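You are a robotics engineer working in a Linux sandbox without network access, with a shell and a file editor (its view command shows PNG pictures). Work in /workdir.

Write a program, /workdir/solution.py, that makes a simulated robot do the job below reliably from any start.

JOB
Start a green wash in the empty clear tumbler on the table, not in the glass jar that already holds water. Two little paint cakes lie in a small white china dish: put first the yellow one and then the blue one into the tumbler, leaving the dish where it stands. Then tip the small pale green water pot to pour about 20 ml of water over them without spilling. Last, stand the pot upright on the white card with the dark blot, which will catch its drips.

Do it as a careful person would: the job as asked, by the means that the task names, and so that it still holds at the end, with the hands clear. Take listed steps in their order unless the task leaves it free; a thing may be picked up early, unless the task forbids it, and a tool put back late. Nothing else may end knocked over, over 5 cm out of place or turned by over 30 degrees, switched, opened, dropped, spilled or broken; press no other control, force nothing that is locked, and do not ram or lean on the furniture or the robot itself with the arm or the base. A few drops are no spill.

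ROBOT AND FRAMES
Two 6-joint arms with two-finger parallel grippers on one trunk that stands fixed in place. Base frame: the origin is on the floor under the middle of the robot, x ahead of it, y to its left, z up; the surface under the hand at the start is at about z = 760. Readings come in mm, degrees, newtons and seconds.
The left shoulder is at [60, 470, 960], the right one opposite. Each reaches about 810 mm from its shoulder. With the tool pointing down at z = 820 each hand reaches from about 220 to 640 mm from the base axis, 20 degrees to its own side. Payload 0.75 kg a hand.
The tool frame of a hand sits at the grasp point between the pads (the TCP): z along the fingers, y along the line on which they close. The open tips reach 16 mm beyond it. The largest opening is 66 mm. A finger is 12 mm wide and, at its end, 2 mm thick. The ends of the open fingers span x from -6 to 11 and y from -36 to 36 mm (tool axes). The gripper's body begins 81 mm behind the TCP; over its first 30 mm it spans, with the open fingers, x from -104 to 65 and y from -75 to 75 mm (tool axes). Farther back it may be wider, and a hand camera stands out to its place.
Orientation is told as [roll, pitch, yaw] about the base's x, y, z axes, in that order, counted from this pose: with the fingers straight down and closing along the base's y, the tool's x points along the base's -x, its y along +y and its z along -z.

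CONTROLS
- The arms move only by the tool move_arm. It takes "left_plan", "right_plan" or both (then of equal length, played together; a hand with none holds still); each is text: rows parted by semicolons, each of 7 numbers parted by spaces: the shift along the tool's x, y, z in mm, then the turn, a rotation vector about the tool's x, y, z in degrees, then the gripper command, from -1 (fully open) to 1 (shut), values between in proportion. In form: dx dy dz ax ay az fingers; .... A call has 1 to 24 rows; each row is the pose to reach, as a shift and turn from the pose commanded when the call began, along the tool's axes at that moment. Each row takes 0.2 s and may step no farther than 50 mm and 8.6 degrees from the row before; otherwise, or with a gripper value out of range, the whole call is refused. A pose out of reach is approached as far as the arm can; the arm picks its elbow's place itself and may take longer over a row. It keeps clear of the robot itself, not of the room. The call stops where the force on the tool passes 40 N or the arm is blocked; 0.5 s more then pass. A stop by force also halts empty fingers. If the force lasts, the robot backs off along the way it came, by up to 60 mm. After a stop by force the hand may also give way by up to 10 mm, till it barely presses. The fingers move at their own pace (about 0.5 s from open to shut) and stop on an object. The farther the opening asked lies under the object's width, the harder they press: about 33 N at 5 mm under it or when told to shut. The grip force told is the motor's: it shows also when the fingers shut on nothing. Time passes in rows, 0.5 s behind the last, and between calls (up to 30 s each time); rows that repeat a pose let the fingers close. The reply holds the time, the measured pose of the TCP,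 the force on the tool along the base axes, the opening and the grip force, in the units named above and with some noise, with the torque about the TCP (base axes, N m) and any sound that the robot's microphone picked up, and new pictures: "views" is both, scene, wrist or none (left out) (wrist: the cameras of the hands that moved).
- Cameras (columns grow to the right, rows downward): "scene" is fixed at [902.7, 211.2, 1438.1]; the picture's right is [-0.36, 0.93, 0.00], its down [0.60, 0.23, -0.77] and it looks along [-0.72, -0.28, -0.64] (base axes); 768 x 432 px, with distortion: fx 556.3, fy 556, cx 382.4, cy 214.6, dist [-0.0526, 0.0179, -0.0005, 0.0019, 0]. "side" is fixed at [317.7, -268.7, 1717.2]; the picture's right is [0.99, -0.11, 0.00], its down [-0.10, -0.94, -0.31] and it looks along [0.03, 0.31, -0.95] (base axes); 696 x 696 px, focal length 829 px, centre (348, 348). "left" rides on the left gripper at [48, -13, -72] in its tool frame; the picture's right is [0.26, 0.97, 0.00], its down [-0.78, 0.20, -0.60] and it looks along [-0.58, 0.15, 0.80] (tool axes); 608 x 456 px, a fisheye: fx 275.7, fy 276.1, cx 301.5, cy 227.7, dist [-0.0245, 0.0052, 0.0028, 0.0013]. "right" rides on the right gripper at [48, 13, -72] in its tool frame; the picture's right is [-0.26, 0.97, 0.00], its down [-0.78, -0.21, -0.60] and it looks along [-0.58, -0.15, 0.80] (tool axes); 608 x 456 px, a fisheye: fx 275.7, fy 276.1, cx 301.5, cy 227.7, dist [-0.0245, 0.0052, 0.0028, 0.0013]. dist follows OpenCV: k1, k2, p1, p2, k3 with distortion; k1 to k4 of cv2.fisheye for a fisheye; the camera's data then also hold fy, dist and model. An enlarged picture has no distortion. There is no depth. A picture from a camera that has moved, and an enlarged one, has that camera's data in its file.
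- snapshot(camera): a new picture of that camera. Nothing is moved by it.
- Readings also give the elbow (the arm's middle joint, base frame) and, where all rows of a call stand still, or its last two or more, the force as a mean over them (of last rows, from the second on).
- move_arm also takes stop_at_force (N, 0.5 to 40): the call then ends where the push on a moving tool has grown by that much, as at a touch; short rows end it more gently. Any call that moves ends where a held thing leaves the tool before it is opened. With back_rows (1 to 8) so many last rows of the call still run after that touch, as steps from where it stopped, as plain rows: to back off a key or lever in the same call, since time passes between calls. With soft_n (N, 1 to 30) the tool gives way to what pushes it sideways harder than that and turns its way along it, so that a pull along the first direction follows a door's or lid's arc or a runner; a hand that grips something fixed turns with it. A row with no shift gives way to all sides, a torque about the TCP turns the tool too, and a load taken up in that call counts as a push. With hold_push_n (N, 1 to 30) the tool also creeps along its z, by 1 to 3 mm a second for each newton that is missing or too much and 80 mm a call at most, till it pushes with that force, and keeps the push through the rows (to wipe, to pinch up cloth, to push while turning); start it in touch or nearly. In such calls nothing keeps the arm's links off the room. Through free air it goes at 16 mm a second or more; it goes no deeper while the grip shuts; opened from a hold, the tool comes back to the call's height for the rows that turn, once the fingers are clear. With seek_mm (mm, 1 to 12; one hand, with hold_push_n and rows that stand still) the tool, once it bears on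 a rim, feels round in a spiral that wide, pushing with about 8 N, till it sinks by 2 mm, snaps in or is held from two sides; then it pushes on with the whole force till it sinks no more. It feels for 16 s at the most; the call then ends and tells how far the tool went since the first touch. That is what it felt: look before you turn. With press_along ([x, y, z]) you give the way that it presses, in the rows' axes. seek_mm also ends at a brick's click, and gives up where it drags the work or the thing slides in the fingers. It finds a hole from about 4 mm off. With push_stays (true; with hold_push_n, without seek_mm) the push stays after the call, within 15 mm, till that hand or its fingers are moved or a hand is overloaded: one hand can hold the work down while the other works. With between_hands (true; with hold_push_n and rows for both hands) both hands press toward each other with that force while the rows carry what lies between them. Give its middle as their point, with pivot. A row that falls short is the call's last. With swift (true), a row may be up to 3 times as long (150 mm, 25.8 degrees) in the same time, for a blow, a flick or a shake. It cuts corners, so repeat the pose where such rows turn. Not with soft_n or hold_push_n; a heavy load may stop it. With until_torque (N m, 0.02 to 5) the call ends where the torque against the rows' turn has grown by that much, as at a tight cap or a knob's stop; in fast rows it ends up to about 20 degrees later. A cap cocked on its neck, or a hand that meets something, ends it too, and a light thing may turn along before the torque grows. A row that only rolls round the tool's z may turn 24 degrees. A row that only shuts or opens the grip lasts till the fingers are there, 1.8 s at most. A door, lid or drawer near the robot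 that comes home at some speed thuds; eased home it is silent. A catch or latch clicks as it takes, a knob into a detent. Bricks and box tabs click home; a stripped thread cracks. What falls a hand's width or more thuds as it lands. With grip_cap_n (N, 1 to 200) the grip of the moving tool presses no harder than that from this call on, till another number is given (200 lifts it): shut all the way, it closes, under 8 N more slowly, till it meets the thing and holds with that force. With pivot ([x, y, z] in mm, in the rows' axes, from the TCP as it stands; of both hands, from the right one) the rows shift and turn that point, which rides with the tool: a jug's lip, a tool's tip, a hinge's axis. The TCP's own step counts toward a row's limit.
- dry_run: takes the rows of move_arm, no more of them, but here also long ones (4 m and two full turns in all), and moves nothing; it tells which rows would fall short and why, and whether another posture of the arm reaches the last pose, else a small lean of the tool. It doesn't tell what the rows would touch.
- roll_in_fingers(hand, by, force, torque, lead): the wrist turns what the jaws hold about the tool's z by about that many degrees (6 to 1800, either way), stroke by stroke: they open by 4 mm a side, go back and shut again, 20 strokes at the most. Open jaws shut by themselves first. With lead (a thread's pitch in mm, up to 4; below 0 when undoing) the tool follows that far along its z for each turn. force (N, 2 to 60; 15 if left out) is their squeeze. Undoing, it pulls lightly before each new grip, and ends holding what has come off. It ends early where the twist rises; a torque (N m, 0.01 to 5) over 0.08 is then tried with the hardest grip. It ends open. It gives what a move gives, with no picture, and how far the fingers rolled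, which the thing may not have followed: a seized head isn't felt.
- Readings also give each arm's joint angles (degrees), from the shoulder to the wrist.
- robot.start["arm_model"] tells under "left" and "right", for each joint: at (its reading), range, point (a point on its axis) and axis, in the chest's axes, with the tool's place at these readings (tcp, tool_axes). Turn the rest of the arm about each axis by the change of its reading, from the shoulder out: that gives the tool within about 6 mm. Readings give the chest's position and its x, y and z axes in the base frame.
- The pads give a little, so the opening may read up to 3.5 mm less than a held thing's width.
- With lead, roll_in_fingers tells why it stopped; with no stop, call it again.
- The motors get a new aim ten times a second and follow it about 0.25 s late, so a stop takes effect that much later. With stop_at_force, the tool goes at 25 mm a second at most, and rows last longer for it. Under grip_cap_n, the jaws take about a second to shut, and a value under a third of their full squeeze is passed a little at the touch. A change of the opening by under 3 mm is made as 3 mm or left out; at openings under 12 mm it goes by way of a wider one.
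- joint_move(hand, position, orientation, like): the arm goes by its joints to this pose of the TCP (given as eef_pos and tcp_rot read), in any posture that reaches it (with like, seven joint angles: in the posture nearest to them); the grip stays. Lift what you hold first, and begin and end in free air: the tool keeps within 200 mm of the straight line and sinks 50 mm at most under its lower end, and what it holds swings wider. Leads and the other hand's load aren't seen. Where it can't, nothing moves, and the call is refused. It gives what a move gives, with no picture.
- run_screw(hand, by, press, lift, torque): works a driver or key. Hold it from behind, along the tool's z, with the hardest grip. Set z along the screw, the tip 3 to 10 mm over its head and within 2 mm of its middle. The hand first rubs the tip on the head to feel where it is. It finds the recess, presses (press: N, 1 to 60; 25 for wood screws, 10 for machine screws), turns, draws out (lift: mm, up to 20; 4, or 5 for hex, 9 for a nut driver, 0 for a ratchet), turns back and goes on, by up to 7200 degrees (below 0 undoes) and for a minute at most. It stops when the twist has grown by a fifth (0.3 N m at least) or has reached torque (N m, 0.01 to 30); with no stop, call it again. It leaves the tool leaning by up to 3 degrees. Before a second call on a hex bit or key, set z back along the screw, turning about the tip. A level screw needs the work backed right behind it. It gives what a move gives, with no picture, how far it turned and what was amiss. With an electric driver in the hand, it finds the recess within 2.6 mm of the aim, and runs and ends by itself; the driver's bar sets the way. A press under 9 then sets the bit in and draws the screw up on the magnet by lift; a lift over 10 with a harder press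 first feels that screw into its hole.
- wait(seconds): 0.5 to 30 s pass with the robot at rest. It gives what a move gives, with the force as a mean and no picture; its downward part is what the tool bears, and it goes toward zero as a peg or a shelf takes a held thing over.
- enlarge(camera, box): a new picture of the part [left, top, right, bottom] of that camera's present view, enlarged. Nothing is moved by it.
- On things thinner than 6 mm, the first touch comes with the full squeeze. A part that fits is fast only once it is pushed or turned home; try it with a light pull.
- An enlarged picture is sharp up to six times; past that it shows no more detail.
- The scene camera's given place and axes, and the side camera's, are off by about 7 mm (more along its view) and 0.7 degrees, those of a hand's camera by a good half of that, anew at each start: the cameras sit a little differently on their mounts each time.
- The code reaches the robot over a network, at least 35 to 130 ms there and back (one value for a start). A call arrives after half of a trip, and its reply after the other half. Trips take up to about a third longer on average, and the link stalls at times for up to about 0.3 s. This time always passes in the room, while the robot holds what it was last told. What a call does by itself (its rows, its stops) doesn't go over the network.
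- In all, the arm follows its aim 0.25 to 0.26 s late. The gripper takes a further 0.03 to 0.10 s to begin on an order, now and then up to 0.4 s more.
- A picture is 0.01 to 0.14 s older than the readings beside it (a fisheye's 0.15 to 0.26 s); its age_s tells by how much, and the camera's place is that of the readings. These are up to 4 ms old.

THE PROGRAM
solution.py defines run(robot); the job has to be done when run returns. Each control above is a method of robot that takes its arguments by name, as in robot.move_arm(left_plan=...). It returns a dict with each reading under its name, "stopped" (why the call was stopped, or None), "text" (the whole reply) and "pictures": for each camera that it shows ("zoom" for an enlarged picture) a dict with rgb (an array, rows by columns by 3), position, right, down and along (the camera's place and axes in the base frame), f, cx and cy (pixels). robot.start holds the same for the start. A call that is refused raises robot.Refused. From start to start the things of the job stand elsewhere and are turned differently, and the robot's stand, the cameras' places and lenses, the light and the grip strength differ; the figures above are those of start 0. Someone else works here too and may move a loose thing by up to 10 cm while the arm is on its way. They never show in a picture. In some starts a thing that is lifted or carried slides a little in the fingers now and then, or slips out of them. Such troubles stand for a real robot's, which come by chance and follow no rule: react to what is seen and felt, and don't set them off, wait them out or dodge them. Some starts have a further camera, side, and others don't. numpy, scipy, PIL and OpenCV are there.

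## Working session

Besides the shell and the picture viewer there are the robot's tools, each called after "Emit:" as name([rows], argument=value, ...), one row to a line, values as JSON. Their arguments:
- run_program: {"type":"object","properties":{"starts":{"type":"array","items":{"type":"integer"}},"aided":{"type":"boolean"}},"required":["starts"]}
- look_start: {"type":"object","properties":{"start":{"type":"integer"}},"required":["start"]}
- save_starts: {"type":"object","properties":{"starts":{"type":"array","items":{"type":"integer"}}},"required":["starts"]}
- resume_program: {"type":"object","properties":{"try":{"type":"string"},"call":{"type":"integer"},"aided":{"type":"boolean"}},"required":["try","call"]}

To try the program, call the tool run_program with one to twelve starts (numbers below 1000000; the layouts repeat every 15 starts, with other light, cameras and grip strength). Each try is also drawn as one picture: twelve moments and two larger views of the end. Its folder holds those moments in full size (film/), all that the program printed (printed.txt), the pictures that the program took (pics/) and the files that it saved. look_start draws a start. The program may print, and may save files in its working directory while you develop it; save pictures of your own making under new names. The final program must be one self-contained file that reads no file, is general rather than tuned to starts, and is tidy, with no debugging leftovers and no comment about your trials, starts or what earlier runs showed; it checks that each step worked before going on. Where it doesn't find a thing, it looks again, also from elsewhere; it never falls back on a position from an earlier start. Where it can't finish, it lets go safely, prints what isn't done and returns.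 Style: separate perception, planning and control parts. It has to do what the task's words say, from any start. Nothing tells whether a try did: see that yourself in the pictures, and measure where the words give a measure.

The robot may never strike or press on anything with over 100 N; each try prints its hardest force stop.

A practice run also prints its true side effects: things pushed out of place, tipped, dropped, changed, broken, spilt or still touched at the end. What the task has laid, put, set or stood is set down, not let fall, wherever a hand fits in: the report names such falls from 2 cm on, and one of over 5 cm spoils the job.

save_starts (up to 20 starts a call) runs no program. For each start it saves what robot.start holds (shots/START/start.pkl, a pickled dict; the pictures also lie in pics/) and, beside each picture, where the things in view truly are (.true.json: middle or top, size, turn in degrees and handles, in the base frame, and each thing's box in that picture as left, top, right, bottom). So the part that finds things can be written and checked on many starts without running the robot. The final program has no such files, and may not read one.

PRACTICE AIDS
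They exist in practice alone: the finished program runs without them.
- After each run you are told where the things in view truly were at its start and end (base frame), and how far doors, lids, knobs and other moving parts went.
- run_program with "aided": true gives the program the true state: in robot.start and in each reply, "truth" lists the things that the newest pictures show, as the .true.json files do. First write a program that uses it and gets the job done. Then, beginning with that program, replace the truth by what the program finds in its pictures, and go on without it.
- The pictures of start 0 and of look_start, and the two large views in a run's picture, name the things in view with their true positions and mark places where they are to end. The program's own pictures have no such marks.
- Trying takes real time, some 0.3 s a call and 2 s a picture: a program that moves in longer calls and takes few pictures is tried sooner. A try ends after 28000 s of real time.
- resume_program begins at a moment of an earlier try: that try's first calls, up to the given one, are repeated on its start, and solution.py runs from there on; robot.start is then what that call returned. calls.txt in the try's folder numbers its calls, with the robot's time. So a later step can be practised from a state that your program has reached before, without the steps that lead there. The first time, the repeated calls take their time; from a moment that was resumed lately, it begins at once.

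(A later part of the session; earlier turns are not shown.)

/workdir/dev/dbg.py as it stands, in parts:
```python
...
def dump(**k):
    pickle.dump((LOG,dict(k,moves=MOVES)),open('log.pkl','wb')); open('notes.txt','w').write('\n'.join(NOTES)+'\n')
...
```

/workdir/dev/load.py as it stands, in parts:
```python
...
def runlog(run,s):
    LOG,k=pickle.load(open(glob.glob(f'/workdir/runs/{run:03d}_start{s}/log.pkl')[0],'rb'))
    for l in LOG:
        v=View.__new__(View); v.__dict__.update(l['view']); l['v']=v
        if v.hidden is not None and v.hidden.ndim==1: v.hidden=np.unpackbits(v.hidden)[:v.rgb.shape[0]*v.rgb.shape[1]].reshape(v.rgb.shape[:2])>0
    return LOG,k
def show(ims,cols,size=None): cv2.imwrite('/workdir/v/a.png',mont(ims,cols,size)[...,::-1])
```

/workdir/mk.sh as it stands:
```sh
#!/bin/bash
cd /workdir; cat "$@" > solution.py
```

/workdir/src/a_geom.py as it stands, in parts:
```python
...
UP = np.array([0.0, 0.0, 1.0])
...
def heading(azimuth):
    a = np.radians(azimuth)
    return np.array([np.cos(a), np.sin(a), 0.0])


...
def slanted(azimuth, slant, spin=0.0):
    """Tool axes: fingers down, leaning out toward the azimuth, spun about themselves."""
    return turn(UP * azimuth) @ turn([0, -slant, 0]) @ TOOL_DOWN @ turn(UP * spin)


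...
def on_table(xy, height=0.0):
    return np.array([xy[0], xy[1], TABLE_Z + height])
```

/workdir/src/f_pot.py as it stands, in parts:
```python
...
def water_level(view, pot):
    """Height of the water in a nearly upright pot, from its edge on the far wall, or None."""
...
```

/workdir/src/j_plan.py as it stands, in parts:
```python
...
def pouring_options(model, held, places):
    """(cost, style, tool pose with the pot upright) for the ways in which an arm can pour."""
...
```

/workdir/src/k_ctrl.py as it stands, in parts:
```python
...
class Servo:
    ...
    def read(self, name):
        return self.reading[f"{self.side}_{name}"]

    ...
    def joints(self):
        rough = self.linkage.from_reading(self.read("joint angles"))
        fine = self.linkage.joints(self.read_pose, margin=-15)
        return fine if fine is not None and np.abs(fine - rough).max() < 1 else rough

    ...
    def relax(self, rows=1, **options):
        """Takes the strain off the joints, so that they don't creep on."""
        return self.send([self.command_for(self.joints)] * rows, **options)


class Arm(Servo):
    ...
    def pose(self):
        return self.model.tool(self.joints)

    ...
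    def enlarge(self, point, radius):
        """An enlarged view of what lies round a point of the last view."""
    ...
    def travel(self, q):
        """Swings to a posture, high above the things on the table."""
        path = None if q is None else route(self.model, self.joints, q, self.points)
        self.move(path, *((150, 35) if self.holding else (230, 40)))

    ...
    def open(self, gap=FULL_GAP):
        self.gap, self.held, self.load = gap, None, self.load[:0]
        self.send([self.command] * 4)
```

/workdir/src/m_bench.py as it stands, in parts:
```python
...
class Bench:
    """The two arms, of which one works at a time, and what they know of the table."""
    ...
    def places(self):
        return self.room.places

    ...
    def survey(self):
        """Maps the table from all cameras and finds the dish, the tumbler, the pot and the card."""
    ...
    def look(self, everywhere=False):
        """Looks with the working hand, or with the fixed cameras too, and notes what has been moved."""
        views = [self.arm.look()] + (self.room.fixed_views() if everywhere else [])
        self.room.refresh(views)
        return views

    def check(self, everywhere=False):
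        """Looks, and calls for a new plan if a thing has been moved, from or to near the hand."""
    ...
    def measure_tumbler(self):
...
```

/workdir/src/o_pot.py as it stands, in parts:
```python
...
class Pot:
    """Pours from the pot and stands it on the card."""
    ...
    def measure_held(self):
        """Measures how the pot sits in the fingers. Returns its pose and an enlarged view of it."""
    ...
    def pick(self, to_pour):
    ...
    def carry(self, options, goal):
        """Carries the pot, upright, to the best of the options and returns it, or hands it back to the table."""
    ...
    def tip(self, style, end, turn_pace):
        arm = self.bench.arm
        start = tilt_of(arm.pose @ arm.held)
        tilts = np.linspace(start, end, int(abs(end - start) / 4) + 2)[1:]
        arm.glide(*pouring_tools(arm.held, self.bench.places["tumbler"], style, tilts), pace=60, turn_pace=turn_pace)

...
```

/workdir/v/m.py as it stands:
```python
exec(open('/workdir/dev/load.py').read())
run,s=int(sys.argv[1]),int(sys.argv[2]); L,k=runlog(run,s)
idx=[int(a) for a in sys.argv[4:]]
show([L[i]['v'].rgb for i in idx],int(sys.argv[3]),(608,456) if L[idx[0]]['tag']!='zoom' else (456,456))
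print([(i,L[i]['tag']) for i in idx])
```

Emit:
run_program(starts=[1,8], aided=true)

```text
start 1: the program ran to its end; ended at 222 s after 119 calls; force stops 0; side effects: none; picture: runs/030_start1/film.png
truly, at the start (base frame, mm): lemon yellow cake middle [520.0, 201.0, 768.0], turned -90.0 degrees; spare rinsing glass middle [419.0, 74.0, 806.0], turned 163.0 degrees; cobalt blue cake middle [531.0, 190.0, 776.0], turned -92.0 degrees; celadon water pot middle [530.0, -172.0, 787.0], turned -67.0 degrees; blotted card middle [411.0, -115.0, 761.0], turned 119.0 degrees; china tinting dish middle [525.0, 200.0, 772.0], turned -90.0 degrees
truly, at the end (base frame, mm): lemon yellow cake middle [520.0, 201.0, 768.0], turned -90.0 degrees; spare rinsing glass middle [419.0, 74.0, 806.0], turned 163.0 degrees; cobalt blue cake middle [531.0, 190.0, 776.0], turned -92.0 degrees; celadon water pot middle [412.0, -112.0, 789.0], turned -46.0 degrees; blotted card middle [411.0, -115.0, 761.0], turned 119.0 degrees
truly, parts that move: right ribbon tab turns from 0 (shut) to 50 (open) degrees: -1 at the start, -1 to -1 on the way, -1 at the end; supply drawer slides from 0 (shut) to 320 (open) mm: 0 at the start, 0 to 0 on the way, 0 at the end; embosser lever turns from 0 (shut) to 50 (open) degrees: -0 at the start, -0 to -0 on the way, -0 at the end; embossing die slides from 0 (shut) to 12 (open) mm: 0 at the start, 0 to 0 on the way, 0 at the end
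poured 20.167465270242367

start 8: the program ran to its end; ended at 220 s after 120 calls; force stops 0; side effects: something was spilt; picture: runs/030_start8/film.png
truly, at the start (base frame, mm): lemon yellow cake middle [470.0, 151.0, 768.0], turned -90.0 degrees; spare rinsing glass middle [370.0, -6.0, 806.0], turned 5.0 degrees; cobalt blue cake middle [481.0, 140.0, 776.0], turned -92.0 degrees; celadon water pot middle [475.0, -142.0, 787.0], turned -93.0 degrees; blotted card middle [349.0, -144.0, 761.0], turned 94.0 degrees; china tinting dish middle [475.0, 150.0, 772.0], turned -90.0 degrees; trial card middle [561.0, -185.0, 761.0], turned -94.0 degrees
truly, at the end (base frame, mm): lemon yellow cake middle [470.0, 151.0, 768.0], turned -90.0 degrees; spare rinsing glass middle [370.0, -6.0, 806.0], turned 5.0 degrees; cobalt blue cake middle [481.0, 140.0, 776.0], turned -92.0 degrees; celadon water pot middle [353.0, -141.0, 789.0], turned -72.0 degrees; blotted card middle [349.0, -144.0, 761.0], turned 94.0 degrees; embosser lever middle [667.0, -460.0, 969.0], turned to -0.0 degrees (shut 0.0, open 50.0)
truly, parts that move: embosser lever turns from 0 (shut) to 50 (open) degrees: -0 at the start, -0 to -0 on the way, -0 at the end; embossing die slides from 0 (shut) to 12 (open) mm: 0 at the start, 0 to 0 on the way, 0 at the end; right ribbon tab turns from 0 (shut) to 50 (open) degrees: -1 at the start, -1 to -1 on the way, -1 at the end
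poured 22.649408401824985
```

```bash
cd /workdir; cut -c1-220 runs/030_start1/notes.txt | head -70
```

```text
[0/0] ===== survey clock 0.0 cpu 0.52
[10/4] find [] {'dish': array([525., 198.]), 'tumbler': array([421.,  73.]), 'pot': array([ 528., -173.]), 'card': array([ 410., -112.])}
[10/4] ===== pour clock 20.5 cpu 30.17
[12/8] pot [ 530.99 -174.05  760.  ] tilt 0.0 sup 0.83 from guess [ 2.99 -1.05  0.  ] 0.0
[12/8] level 28.8 (np.float32(0.189), np.float64(0.04)) 35.39
[15/12] pot [ 531.04 -174.5   760.  ] tilt 0.0 sup 0.98 from guess [ 0.04 -0.44  0.  ] 0.0
[16/12] glide [ 534.15 -164.85  822.22] miss [-0.77 -0.81 -2.04] 0.42 F [2.7, 0.3, 5.2]
[17/14] pot [ 530.94 -174.46  760.  ] tilt 0.0 sup 0.97 from guess [-0.1   0.04  0.  ] 0.0
[18/14] glide [ 534.05 -164.81  777.22] miss [ 0.17 -0.61  0.61] 0.09 F [-12.6, -5.9, 6.0]
[19/14] shut 45.8 tips [ 536.66 -164.56  778.78]
[20/14] glide [ 536.66 -164.56  815.51] miss [-3.74 -1.51 -7.21] 0.68 F [6.0, 3.5, -10.3]
[21/18] pot [ 530.73 -174.28  790.87] tilt 2.29 sup 0.81 from guess [-2.17  1.71 -2.34] 2.31
[24/21] glide [426.97   2.93 870.09] miss [ 1.58  0.15 -2.44] 0.38 F [-0.8, -0.4, -9.7]
[24/21] tip (np.float64(72.52970035129394), -1, 0.08) to 0 got 0.33 lip [406.46   2.59 902.97] clock 94.4
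[25/22] rim dark_line [420.15  73.97] 38.75 0.84
[25/23] pot [428.16  -5.82 851.95] tilt 2.6 sup 0.85 from guess [-0.63 -1.11  0.09] 1.82
[26/23] glide [458.27  92.59 884.82] miss [ 0.34  0.77 -0.55] 0.44 F [-14.3, -17.5, -0.6]
[26/23] tip (np.float64(72.52970035129394), -1, 0.08) to 39.07 got 39.17 lip [425.36  75.4  900.76] clock 101.8
[27/24] rim dark_line [421.19  72.58] 38.69 0.94
[27/25] pot [476.22  87.6  873.52] tilt 39.08 sup 0.77 from guess [ 0.4   0.25 -0.04] 0.56
[29/25] glide [452.41 102.98 880.52] miss [-1.75 -1.52 -5.97] 0.49 F [-5.4, -5.3, 2.1]
[29/25] tip (np.float64(72.52970035129394), -1, 0.08) to 68.85 got 68.39 lip [423.69  73.73 875.99] clock 113.7
[30/29] pot [471.83 106.46 876.12] tilt 69.19 sup 0.87 from guess [-0.48 -0.75  0.29] 0.8
[32/29] glide [426.9    3.01 869.9 ] miss [-0.16  0.33  2.55] 0.29 F [14.1, 14.8, -5.2]
[32/29] tip (np.float64(72.52970035129394), -1, 0.08) to 0 got 0.26 lip [424.96 -30.09 907.88] clock 126.9
[33/31] pot [423.87  -8.47 852.72] tilt 0.72 sup 0.92 from guess [0.29 0.39 0.1 ] 0.35
[33/31] level 17.65 (np.float32(0.182), np.float64(0.092)) 19.13
[33/31] POURED 16.2 left 19.19 wanted 15.39
[34/35] pot [423.99  -8.4  853.4 ] tilt 0.78 sup 0.91 from guess [0.07 0.08 0.3 ] 0.12
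[37/38] glide [436.59   4.09 869.5 ] miss [ 0.96  0.91 -0.5 ] 0.17 F [-0.3, -1.3, -10.2]
[37/38] tip (np.float64(80.43269495101482), -1, 0.08) to 0 got 0.08 lip [414.68 -11.81 904.96] clock 139.9
[38/39] rim dark_line [420.13  73.77] 38.65 0.78
[38/40] pot [436.08  -4.97 850.99] tilt 0.12 sup 0.84 from guess [-0.31  0.09 -0.46] 0.32
[40/40] glide [453.22 102.61 882.7 ] miss [0.75 1.4  0.98] 0.36 F [-5.6, -6.0, 2.1]
[40/40] tip (np.float64(80.43269495101482), -1, 0.08) to 53.18 got 53.51 lip [425.33  77.3  892.73] clock 149.3
[41/43] rim dark_line [421.13  72.9 ] 38.72 1.0
[41/44] pot [476.15 103.59 876.66] tilt 53.54 sup 0.85 from guess [ 0.46 -0.16  0.16] 0.94
[43/44] glide [444.9  109.18 879.59] miss [-0.1   0.17 -2.16] 0.49 F [10.8, 11.6, -7.1]
[43/44] tip (np.float64(80.43269495101482), -1, 0.08) to 74.41 got 74.12 lip [424.44  76.66 876.14] clock 160.4
[44/48] pot [465.04 120.21 883.3 ] tilt 74.86 sup 0.87 from guess [-0.56 -0.26 -0.19] 0.41
[46/48] glide [436.44   4.86 869.97] miss [-0.33 -0.48  2.05] 0.51 F [15.4, 13.0, -6.1]
[46/48] tip (np.float64(80.43269495101482), -1, 0.08) to 0 got 0.51 lip [414.69 -17.77 907.28] clock 174.4
[47/50] pot [434.66  -8.02 852.68] tilt 0.84 sup 0.87 from guess [0.21 0.59 0.18] 0.64
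[47/50] level 14.91 (np.float32(0.163), np.float64(0.106)) 15.2
[47/50] POURED 20.17 left 15.22 wanted 11.59
[47/50] ===== put_on_card clock 175.3 cpu 61.1
[48/54] pot [434.83  -8.03 853.28] tilt 0.82 sup 0.86 from guess [-0.07 -0.04  0.31] 0.07
[50/57] card [ 412. -116.] 117 0.83
[50/58] pot [ 409.16 -111.23  800.21] tilt 0.57 sup 0.75 from guess [-0.55 -0.23 -0.16] 0.61
[51/58] glide [ 411.21 -102.81  795.54] miss [-1.35  0.11  2.54] 0.19 F [2.4, 1.3, 4.8]
[52/61] card [ 412. -116.] 117 0.8
[52/62] pot [ 411.77 -113.57  779.63] tilt 1.07 sup 0.65 from guess [ 0.73 -0.86 -0.16] 1.37
[53/62] glide [ 411.   -103.26  786.51] miss [0.64 0.08 1.46] 0.25 F [-10.1, -8.0, 4.9]
[54/62] glide [ 411.   -103.26  786.51] miss [ 0.54 -0.14  0.64] 0.22 F [-4.3, -2.8, 4.2]
[55/62] glide [ 411.   -103.26  778.51] miss [ 0.59 -0.12  1.66] 0.38 F [-9.2, -6.0, 5.7]
[56/62] open 65.7 tips [ 412.4  -102.48  780.66]
[60/66] pot [ 412.99 -113.09  760.  ] tilt 0.0 sup 0.66 from guess [0.49 2.99 0.  ] 0.0
[60/66] card [ 412. -116.] 117 0.85
[64/68] open 65.7 tips [365.17  -9.06 879.56]
[64/68] RECOVERED
```

```bash
cd /workdir; grep -v "glide\|\] pot\|card" runs/030_start8/notes.txt | cut -c1-200 | sed 's/np.float..//g'; python v/m.py 30 8 4 25 26 27 29 31 45 46 48 50 67 2>&1 | tail -1
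```

```text
[0/0] ===== survey clock 0.0 cpu 0.54
[10/4] ===== pour clock 20.4 cpu 29.18
[12/8] level 28.63 ((0.186), (0.005)) 35.1
[19/14] shut 46.2 tips [ 477.49 -130.71  778.53]
[24/21] tip ((96.70174820146525), -1, 0.0) to 0 got 0.24 lip [404.68 -60.12 903.46] clock 90.0
[25/22] rim dark_line [370.47  -4.88] 38.67 0.71
[26/23] tip ((96.70174820146525), -1, 0.0) to 39.33 got 39.29 lip [374.37  -2.05 900.15] clock 97.2
[27/24] rim dark_line [371.45  -5.52] 38.66 1.0
[30/25] tip ((96.70174820146525), -1, 0.0) to 69.17 got 69.29 lip [373.5   -1.   879.52] clock 111.4
[33/29] tip ((96.70174820146525), -1, 0.0) to 0 got 0.24 lip [ 398.22 -100.53  906.01] clock 125.5
[34/31] level 17.95 ((0.171), (0.083)) 19.71
[34/31] POURED 15.46 left 19.64 wanted 15.1
[38/38] tip ((96.44675169700353), -1, 0.0) to 0 got 0.08 lip [415.24 -62.22 904.12] clock 137.5
[39/39] rim dark_line [370.48  -5.03] 38.62 0.7
[41/40] tip ((96.44675169700353), -1, 0.0) to 52.77 got 52.63 lip [375.07  -1.29 891.56] clock 147.0
[42/43] rim dark_line [371.46  -5.42] 38.68 1.0
[44/44] tip ((96.44675169700353), -1, 0.0) to 76.1 got 76.38 lip [372.69  -0.12 875.4 ] clock 160.3
[47/48] tip ((96.44675169700353), -1, 0.0) to 0 got 0.56 lip [388.65 -89.99 906.79] clock 175.4
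[48/50] level 13.0 ((0.152), (0.093)) 12.45
[48/50] POURED 22.65 left 12.45 wanted 10.56
[57/62] open 66.1 tips [ 349.72 -133.01  779.79]
[65/68] open 66.1 tips [315.44 -89.07 879.55]
[65/68] RECOVERED
[(25, 'shot tip'), (26, 'shot tip'), (27, 'look'), (29, 'look'), (31, 'look'), (45, 'shot tip'), (46, 'look'), (48, 'look'), (50, 'look'), (67, 'zoom')]
```

View /workdir/v/a.png

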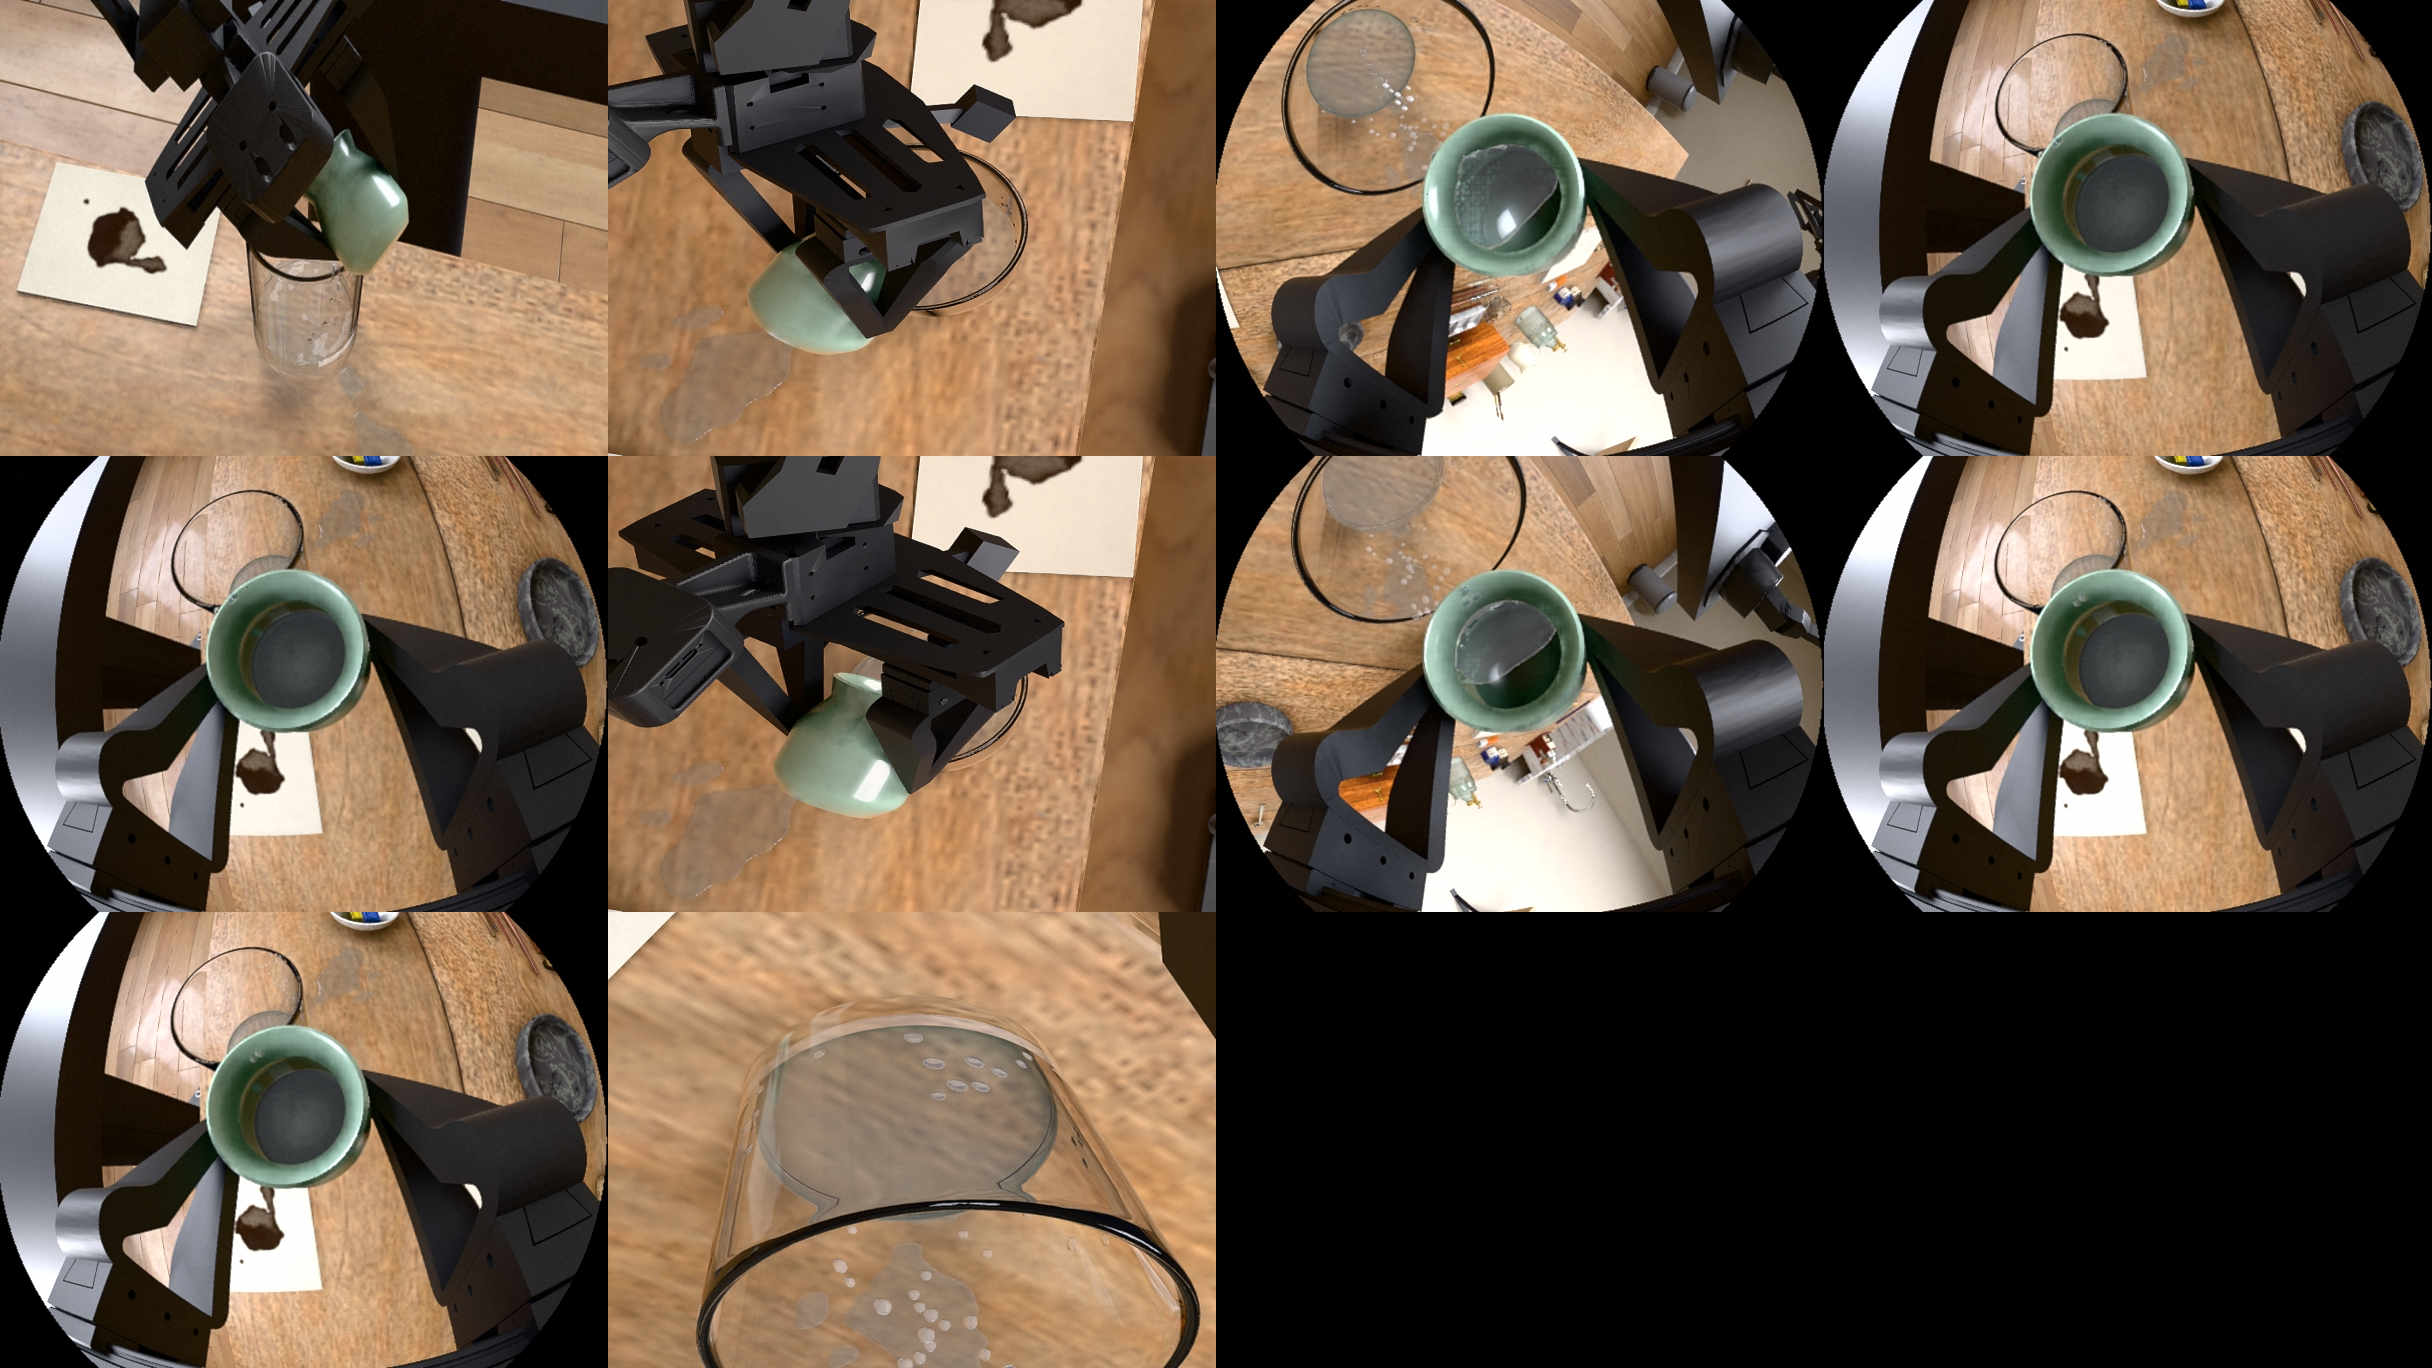

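```bash
cd /workdir; cat > v/m.py <<'E'
exec(open('/workdir/dev/load.py').read())
run,s=int(sys.argv[1]),int(sys.argv[2]); L,k=runlog(run,s)
idx=[int(a) for a in sys.argv[4:]]; cols=int(sys.argv[3]); w=min(608,1400//cols)
show([L[i]['v'].rgb for i in idx],cols,(w,w*3//4) if L[idx[0]]['tag']=='look' else (w,w))
print([(i,L[i]['tag']) for i in idx])
E
python v/m.py 30 1 3 28 30 47 49 67 26; sed -n 1,12p runs/030_start8/calls.txt | head -3; cat dev/mont.py
```

```text
[(28, 'zoom'), (30, 'zoom'), (47, 'zoom'), (49, 'zoom'), (67, 'zoom'), (26, 'shot tip')]
1 2.6 s move_arm
2 3.6 s move_arm
3 5.6 s move_arm
import cv2,numpy as np,sys
def mont(ims,cols,size=None):
    if size: ims=[cv2.resize(i,size,interpolation=cv2.INTER_AREA if i.shape[1]>size[0] else cv2.INTER_CUBIC) for i in ims]
    h=max(i.shape[0] for i in ims); w=max(i.shape[1] for i in ims)
    rows=(len(ims)+cols-1)//cols
    o=np.zeros((rows*h,cols*w,3),np.uint8)
    for k,i in enumerate(ims):
        r,c=divmod(k,cols); o[r*h:r*h+i.shape[0],c*w:c*w+i.shape[1]]=i
    return o
```

View /workdir/v/a.png

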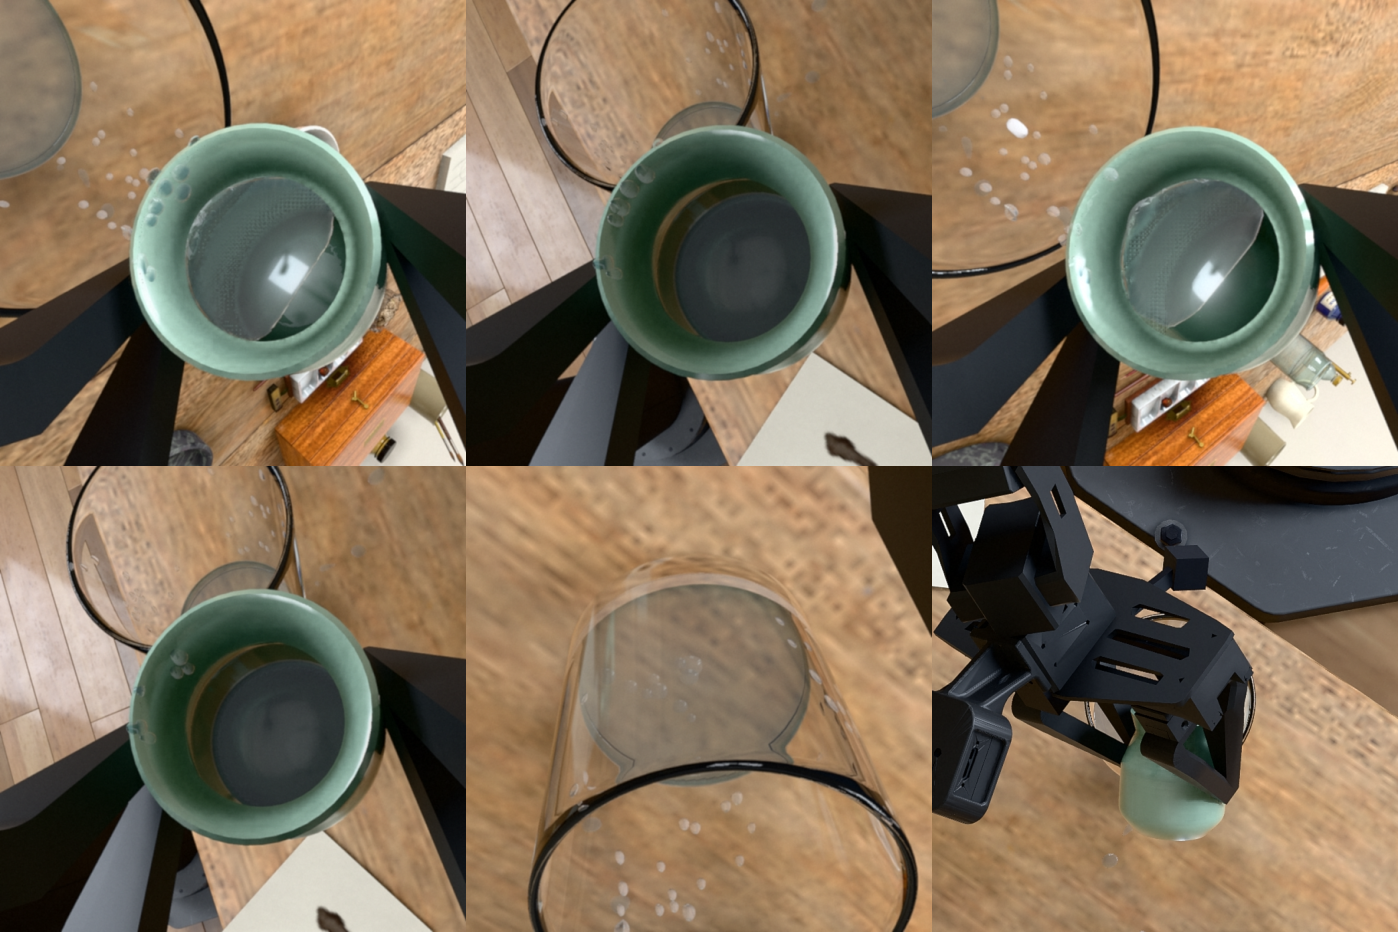

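```bash
cd /workdir; cat > dev/state.py <<'E'
class _P(pickle.Pickler):
    def persistent_id(self,o):
        if o is _ROBOT[0]: return 'robot'
        if isinstance(o,type) and globals().get(o.__name__) is o and o.__name__ in('Bench','Arm','Room','View','TableMap','Linkage','Pot','Cakes'): return o.__name__
class _U(pickle.Unpickler):
    def persistent_load(self,n): return _ROBOT[0] if n=='robot' else globals()[n]
_ROBOT=[None]
def freeze(robot,o,name='state.pkl'):
    _ROBOT[0]=robot; _P(open(name,'wb'),2).dump(o)
def thaw(robot,path):
    _ROBOT[0]=robot; return _U(open(path,'rb')).load()
E
cat > dev/p2.py <<'E'
def _run(robot):
    bench=Bench(robot); pot=Pot(bench)
    bench.survey(); pot.pick(True); arm=bench.arm
    style=pot.carry(lambda: pouring_options(arm.model, arm.held, bench.places), "tumbler")
    pot.tip(style,0,25); bench.check(); bench.measure_tumbler(); pot.measure_held()
    L=bench.arms[0]; xy=bench.places['tumbler']
    for az in (-70,-80,-90,-100,-60):
        q=L.model.joints(pose(on_table(xy,105)-125*heading(az),slanted(az,45,0)),margin=-4)
        if q is not None: break
    L.travel(q); L.look(); L.enlarge(on_table(xy,90),90); arm.look(); arm.relax()
    freeze(robot,(bench,pot,style)); print(style,az,pot.water)
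E
./mk.sh src/*.py dev/dbg.py dev/state.py dev/p2.py
```

```text
(no output)
```

Emit:
run_program(starts=[8], aided=true)

```text
start 8: the program ran to its end; ended at 100 s after 43 calls; force stops 0; side effects: dropper jug is still touched; picture: runs/031_start8/film.png
truly, at the start (base frame, mm): lemon yellow cake middle [470.0, 151.0, 768.0], turned -90.0 degrees; spare rinsing glass middle [370.0, -6.0, 806.0], turned 5.0 degrees; cobalt blue cake middle [481.0, 140.0, 776.0], turned -92.0 degrees; celadon water pot middle [475.0, -142.0, 787.0], turned -93.0 degrees; blotted card middle [349.0, -144.0, 761.0], turned 94.0 degrees; china tinting dish middle [475.0, 150.0, 772.0], turned -90.0 degrees; trial card middle [561.0, -185.0, 761.0], turned -94.0 degrees
truly, at the end (base frame, mm): lemon yellow cake middle [470.0, 151.0, 768.0], turned -90.0 degrees; spare rinsing glass middle [370.0, -6.0, 806.0], turned 5.0 degrees; cobalt blue cake middle [481.0, 140.0, 776.0], turned -92.0 degrees; celadon water pot middle [405.0, -82.0, 879.0], turned -90.0 degrees; blotted card middle [349.0, -144.0, 761.0], turned 94.0 degrees; china tinting dish middle [475.0, 150.0, 772.0], turned -90.0 degrees; trial card middle [561.0, -185.0, 761.0], turned -94.0 degrees; slate inkstone middle [646.0, -35.0, 770.0], turned -90.0 degrees; soapstone seal middle [716.0, -160.0, 794.0], turned -82.0 degrees; quill pen middle [634.0, 189.0, 763.0], turned -91.0 degrees; brown pencil stub middle [646.0, 183.0, 762.0], turned -92.0 degrees; small presentation card middle [651.0, -310.0, 761.0], turned -84.0 degrees; fine red brush middle [659.0, 189.0, 761.0], turned -91.0 degrees; seal paste lid middle [731.0, -230.0, 783.0], turned -90.0 degrees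; pot of red seal paste middle [731.0, -230.0, 772.0], turned -90.0 degrees; dip pen middle [675.0, 178.0, 764.0], turned -90.0 degrees
truly, parts that move: embosser lever turns from 0 (shut) to 50 (open) degrees: -0 at the start, -0 to -0 on the way, -0 at the end; embossing die slides from 0 (shut) to 12 (open) mm: 0 at the start, 0 to 0 on the way, 0 at the end; right ribbon tab turns from 0 (shut) to 50 (open) degrees: -1 at the start, -1 to -1 on the way, -1 at the end
(np.float64(96.63560771682401), -1, 0.0) -70 35.244622283798144
```

```bash
cd /workdir; tail -2 runs/031_start8/calls.txt; ls -la runs/031_start8; tail -3 runs/031_start8/notes.txt | cut -c1-200;  python v/m.py 31 8 3 -2 -3 -1
```

```text
42 98.2 s move_arm
43 99.8 s move_arm
total 48616
drwxr-xr-x  4 agent agent     4096 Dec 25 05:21 .
drwxr-xr-x 55 agent agent     4096 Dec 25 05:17 ..
-rw-r--r--  1 agent agent      798 Jan  1  1970 calls.txt
drwxr-xr-x  2 agent agent     4096 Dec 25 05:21 film
-rw-r--r--  1 agent agent  1518397 Jan  1  1970 film.png
-rw-r--r--  1 agent agent 23953734 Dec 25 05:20 log.pkl
-rw-r--r--  1 agent agent     1214 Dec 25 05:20 notes.txt
drwxr-xr-x  2 agent agent     4096 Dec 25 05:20 pics
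-rw-r--r--  1 agent agent       64 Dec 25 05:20 printed.txt
-rw-r--r--  1 agent agent   104895 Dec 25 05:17 solution.py
-rw-r--r--  1 agent agent 24168594 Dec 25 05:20 state.pkl
[23/18] tip (np.float64(96.63560771682401), -1, 0.0) to 0 got 0.08 lip [384.58 -78.7  902.72] clock 86.2
[24/19] rim dark_line [370.16  -4.5 ] 38.65 0.79
[24/20] pot [405.83 -80.99 849.64] tilt 0.4 sup 0.8 from guess [ 0.02 -0.47  0.53] 0.15
[(-2, 'zoom'), (-3, 'look'), (-1, 'look')]
```

```bash
cd /workdir; cat > dev/p3.py <<'E'
def _run(robot):
    bench,pot,style=thaw(robot,'/workdir/runs/031_start8/state.pkl'); arm=bench.arm; L=bench.arms[0]
    x=on_table(bench.places['tumbler'],95)
    pot.tip(style,42,25); arm.look(); pot.measure_held()
    for t in (56,61,66,71,76):
        pot.tip(style,t,25); L.enlarge(x,65)
    robot.wait(seconds=2); L.enlarge(x,65)
    pot.tip(style,0,40); arm.look(); p,z=pot.measure_held(); water_level(z,p)
E
./mk.sh src/*.py dev/dbg.py dev/state.py dev/p3.py
```

```text
(no output)
```

Emit:
resume_program(try="runs/031_start8", call=43)

```text
start 8: the program ran to its end; ended at 129 s after 19 calls; force stops 0; side effects: dropper jug is still touched; picture: runs/032_start8/film.png
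truly, at the start (base frame, mm): lemon yellow cake middle [470.0, 151.0, 768.0], turned -90.0 degrees; spare rinsing glass middle [370.0, -6.0, 806.0], turned 5.0 degrees; cobalt blue cake middle [481.0, 140.0, 776.0], turned -92.0 degrees; celadon water pot middle [475.0, -142.0, 787.0], turned -93.0 degrees; blotted card middle [349.0, -144.0, 761.0], turned 94.0 degrees; china tinting dish middle [475.0, 150.0, 772.0], turned -90.0 degrees; trial card middle [561.0, -185.0, 761.0], turned -94.0 degrees
truly, at the end (base frame, mm): lemon yellow cake middle [470.0, 151.0, 768.0], turned -90.0 degrees; spare rinsing glass middle [370.0, -6.0, 806.0], turned 5.0 degrees; cobalt blue cake middle [481.0, 140.0, 776.0], turned -92.0 degrees; celadon water pot middle [407.0, -80.0, 881.0], turned -88.0 degrees; blotted card middle [349.0, -144.0, 761.0], turned 94.0 degrees; china tinting dish middle [475.0, 150.0, 772.0], turned -90.0 degrees; trial card middle [561.0, -185.0, 761.0], turned -94.0 degrees; supply drawer middle [532.0, -150.0, 665.0], slid to 0.0 (shut 0.0, open 320.0); slate inkstone middle [646.0, -35.0, 770.0], turned -90.0 degrees; soapstone seal middle [716.0, -160.0, 794.0], turned -82.0 degrees; quill pen middle [634.0, 189.0, 763.0], turned -91.0 degrees; brown pencil stub middle [646.0, 183.0, 762.0], turned -92.0 degrees; small presentation card middle [651.0, -310.0, 761.0], turned -84.0 degrees; fine red brush middle [659.0, 189.0, 761.0], turned -91.0 degrees; seal paste lid middle [731.0, -230.0, 783.0], turned -90.0 degrees; pot of red seal paste middle [731.0, -230.0, 772.0], turned -90.0 degrees
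truly, parts that move: embosser lever turns from 0 (shut) to 50 (open) degrees: -0 at the start, -0 to -0 on the way, -0 at the end; supply drawer slides from 0 (shut) to 320 (open) mm: 0 at the start, 0 to 0 on the way, 0 at the end; embossing die slides from 0 (shut) to 12 (open) mm: 0 at the start, 0 to 0 on the way, 0 at the end
```

```bash
cd /workdir; grep -v glide runs/032_start8/notes.txt | cut -c1-200 | sed 's/np.float..//g';  python v/m.py 32 8 3 2 3 4 5 6 7
```

```text
[1/0] tip ((96.63560771682401), -1, 0.0) to 42 got 41.58 lip [374.66  -2.66 898.03] clock 104.8
[2/2] pot [417.91  24.19 870.73] tilt 39.94 sup 0.77 from guess [ 0.52  1.09 -0.29] 1.41
[3/2] tip ((96.63560771682401), -1, 0.0) to 56 got 56.17 lip [374.33   0.2  889.55] clock 109.3
[4/3] tip ((96.63560771682401), -1, 0.0) to 61 got 60.72 lip [373.89  -0.72 886.13] clock 111.0
[5/4] tip ((96.63560771682401), -1, 0.0) to 66 got 66.07 lip [373.23  -0.3  883.  ] clock 112.6
[6/5] tip ((96.63560771682401), -1, 0.0) to 71 got 70.96 lip [371.88   0.29 879.54] clock 114.4
[7/6] tip ((96.63560771682401), -1, 0.0) to 76 got 76.2 lip [370.95   0.62 876.17] clock 116.4
[9/8] tip ((96.63560771682401), -1, 0.0) to 0 got 0.38 lip [386.99 -88.68 906.57] clock 126.6
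[10/10] pot [408.38 -79.54 853.14] tilt 1.69 sup 0.84 from guess [-0.46 -0.74  0.18] 1.31
[10/10] level 13.54 ((0.17), (0.099)) 13.17
[(2, 'zoom'), (3, 'zoom'), (4, 'zoom'), (5, 'zoom'), (6, 'zoom'), (7, 'zoom')]
```

View /workdir/v/a.png

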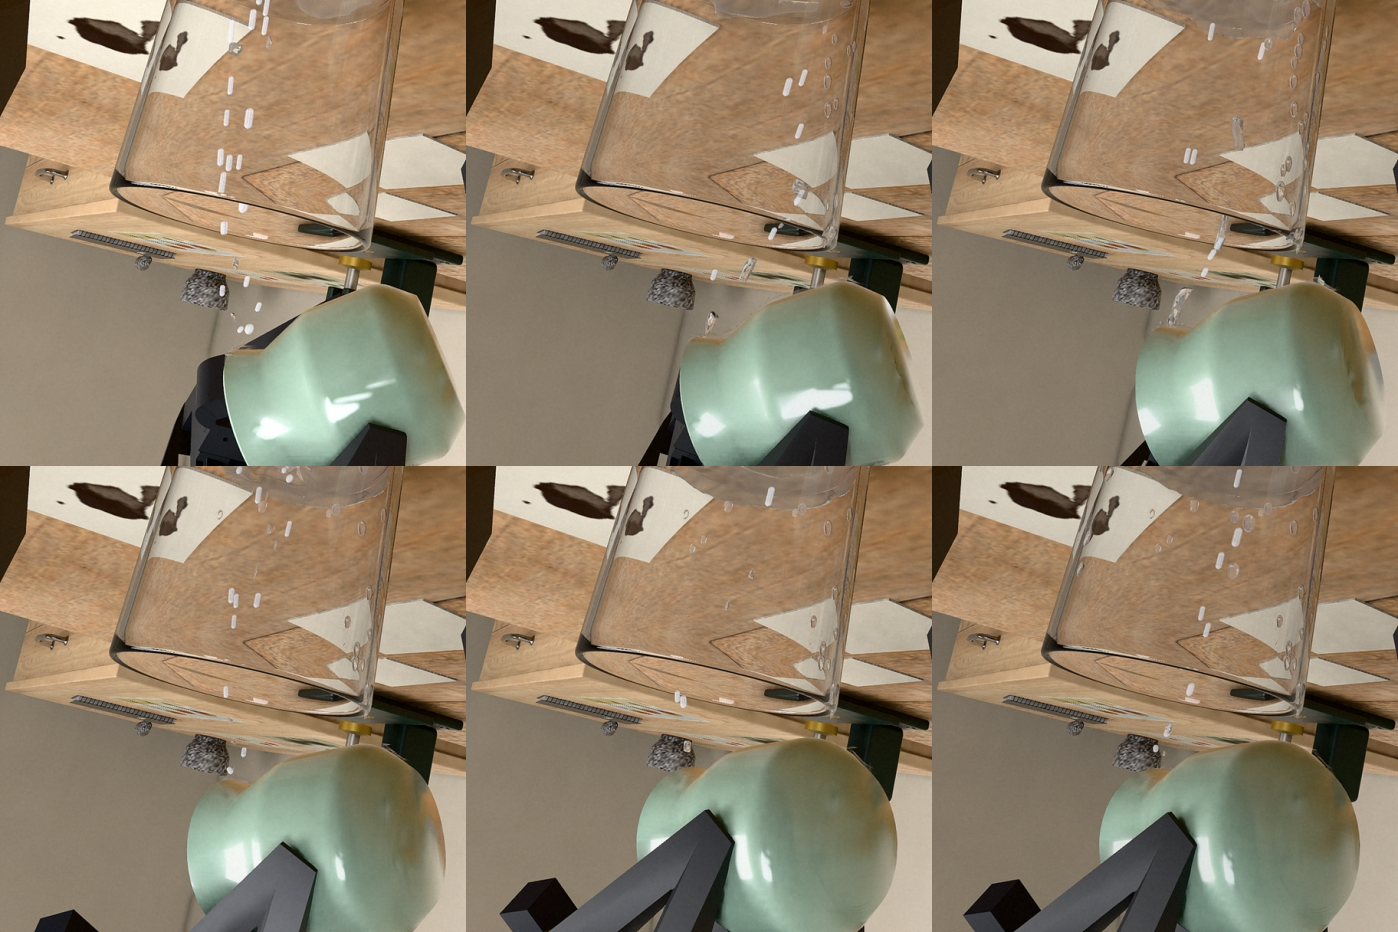

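```bash
cd /workdir
cat > dev/p3.py <<'E'
LIP_SETBACK=-25.0; END=74; PACE=25; WAIT=3
def _run(robot):
    bench,pot,style=thaw(robot,'/workdir/runs/031_start8/state.pkl'); arm=bench.arm; L=bench.arms[0]
    x=on_table(bench.places['tumbler'],85)
    pot.tip(style,42,25); arm.look(); pot.measure_held()
    pot.tip(style,END,PACE); L.enlarge(x,85)
    robot.wait(seconds=WAIT); arm.look(); pot.measure_held()
    pot.tip(style,0,40); arm.look(); p,z=pot.measure_held(); water_level(z,p)
    L.enlarge(x-40*UP,110); arm.enlarge(x-70*UP,130)
E
./mk.sh src/*.py dev/dbg.py dev/state.py dev/p3.py
```

```text
(no output)
```

Emit:
resume_program(try="runs/031_start8", call=43)

```text
start 8: the program ran to its end; ended at 127 s after 14 calls; force stops 0; side effects: dropper jug is still touched; picture: runs/033_start8/film.png
truly, at the start (base frame, mm): lemon yellow cake middle [470.0, 151.0, 768.0], turned -90.0 degrees; spare rinsing glass middle [370.0, -6.0, 806.0], turned 5.0 degrees; cobalt blue cake middle [481.0, 140.0, 776.0], turned -92.0 degrees; celadon water pot middle [475.0, -142.0, 787.0], turned -93.0 degrees; blotted card middle [349.0, -144.0, 761.0], turned 94.0 degrees; china tinting dish middle [475.0, 150.0, 772.0], turned -90.0 degrees; trial card middle [561.0, -185.0, 761.0], turned -94.0 degrees
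truly, at the end (base frame, mm): lemon yellow cake middle [470.0, 151.0, 768.0], turned -90.0 degrees; spare rinsing glass middle [370.0, -6.0, 806.0], turned 5.0 degrees; cobalt blue cake middle [481.0, 140.0, 776.0], turned -92.0 degrees; celadon water pot middle [376.0, -84.0, 882.0], turned -89.0 degrees; blotted card middle [349.0, -144.0, 761.0], turned 94.0 degrees; china tinting dish middle [475.0, 150.0, 772.0], turned -90.0 degrees; trial card middle [561.0, -185.0, 761.0], turned -94.0 degrees; slate inkstone middle [646.0, -35.0, 770.0], turned -90.0 degrees; quill pen middle [634.0, 189.0, 763.0], turned -91.0 degrees; brown pencil stub middle [646.0, 183.0, 762.0], turned -92.0 degrees; fine red brush middle [659.0, 189.0, 761.0], turned -91.0 degrees; small presentation card middle [651.0, -310.0, 761.0], turned -84.0 degrees; dip pen middle [675.0, 178.0, 764.0], turned -90.0 degrees; seal paste lid middle [731.0, -230.0, 783.0], turned -90.0 degrees; pot of red seal paste middle [731.0, -230.0, 772.0], turned -90.0 degrees; gilt ink stick middle [724.0, 103.0, 764.0], turned -90.0 degrees
truly, parts that move: right ribbon tab turns from 0 (shut) to 50 (open) degrees: -1 at the start, -1 to -1 on the way, -1 at the end
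```

```bash
cd /workdir; grep -v glide runs/033_start8/notes.txt | cut -c1-200 | sed 's/np.float..//g';  python v/m.py 33 8 3 2 -2 -1
```

```text
[1/0] tip ((96.63560771682401), -1, 0.0) to 42 got 42.01 lip [349.14 -18.14 898.75] clock 105.0
[2/2] pot [392.47   9.8  872.65] tilt 41.48 sup 0.8 from guess [ 0.3  -0.11 -0.1 ] 0.47
[3/2] tip ((96.63560771682401), -1, 0.0) to 74 got 73.91 lip [362.21 -27.74 876.94] clock 112.1
[4/5] pot [383.55  27.54 885.33] tilt 74.91 sup 0.8 from guess [-0.97  0.74 -0.25] 1.12
[6/5] tip ((96.63560771682401), -1, 0.0) to 0 got 0.27 lip [360.86 -98.04 908.4 ] clock 124.9
[7/7] pot [376.74 -82.79 854.18] tilt 1.13 sup 0.79 from guess [0.75 0.52 0.01] 0.88
[7/7] level 14.93 ((0.164), (0.088)) 15.2
[(2, 'zoom'), (-2, 'zoom'), (-1, 'zoom')]
```

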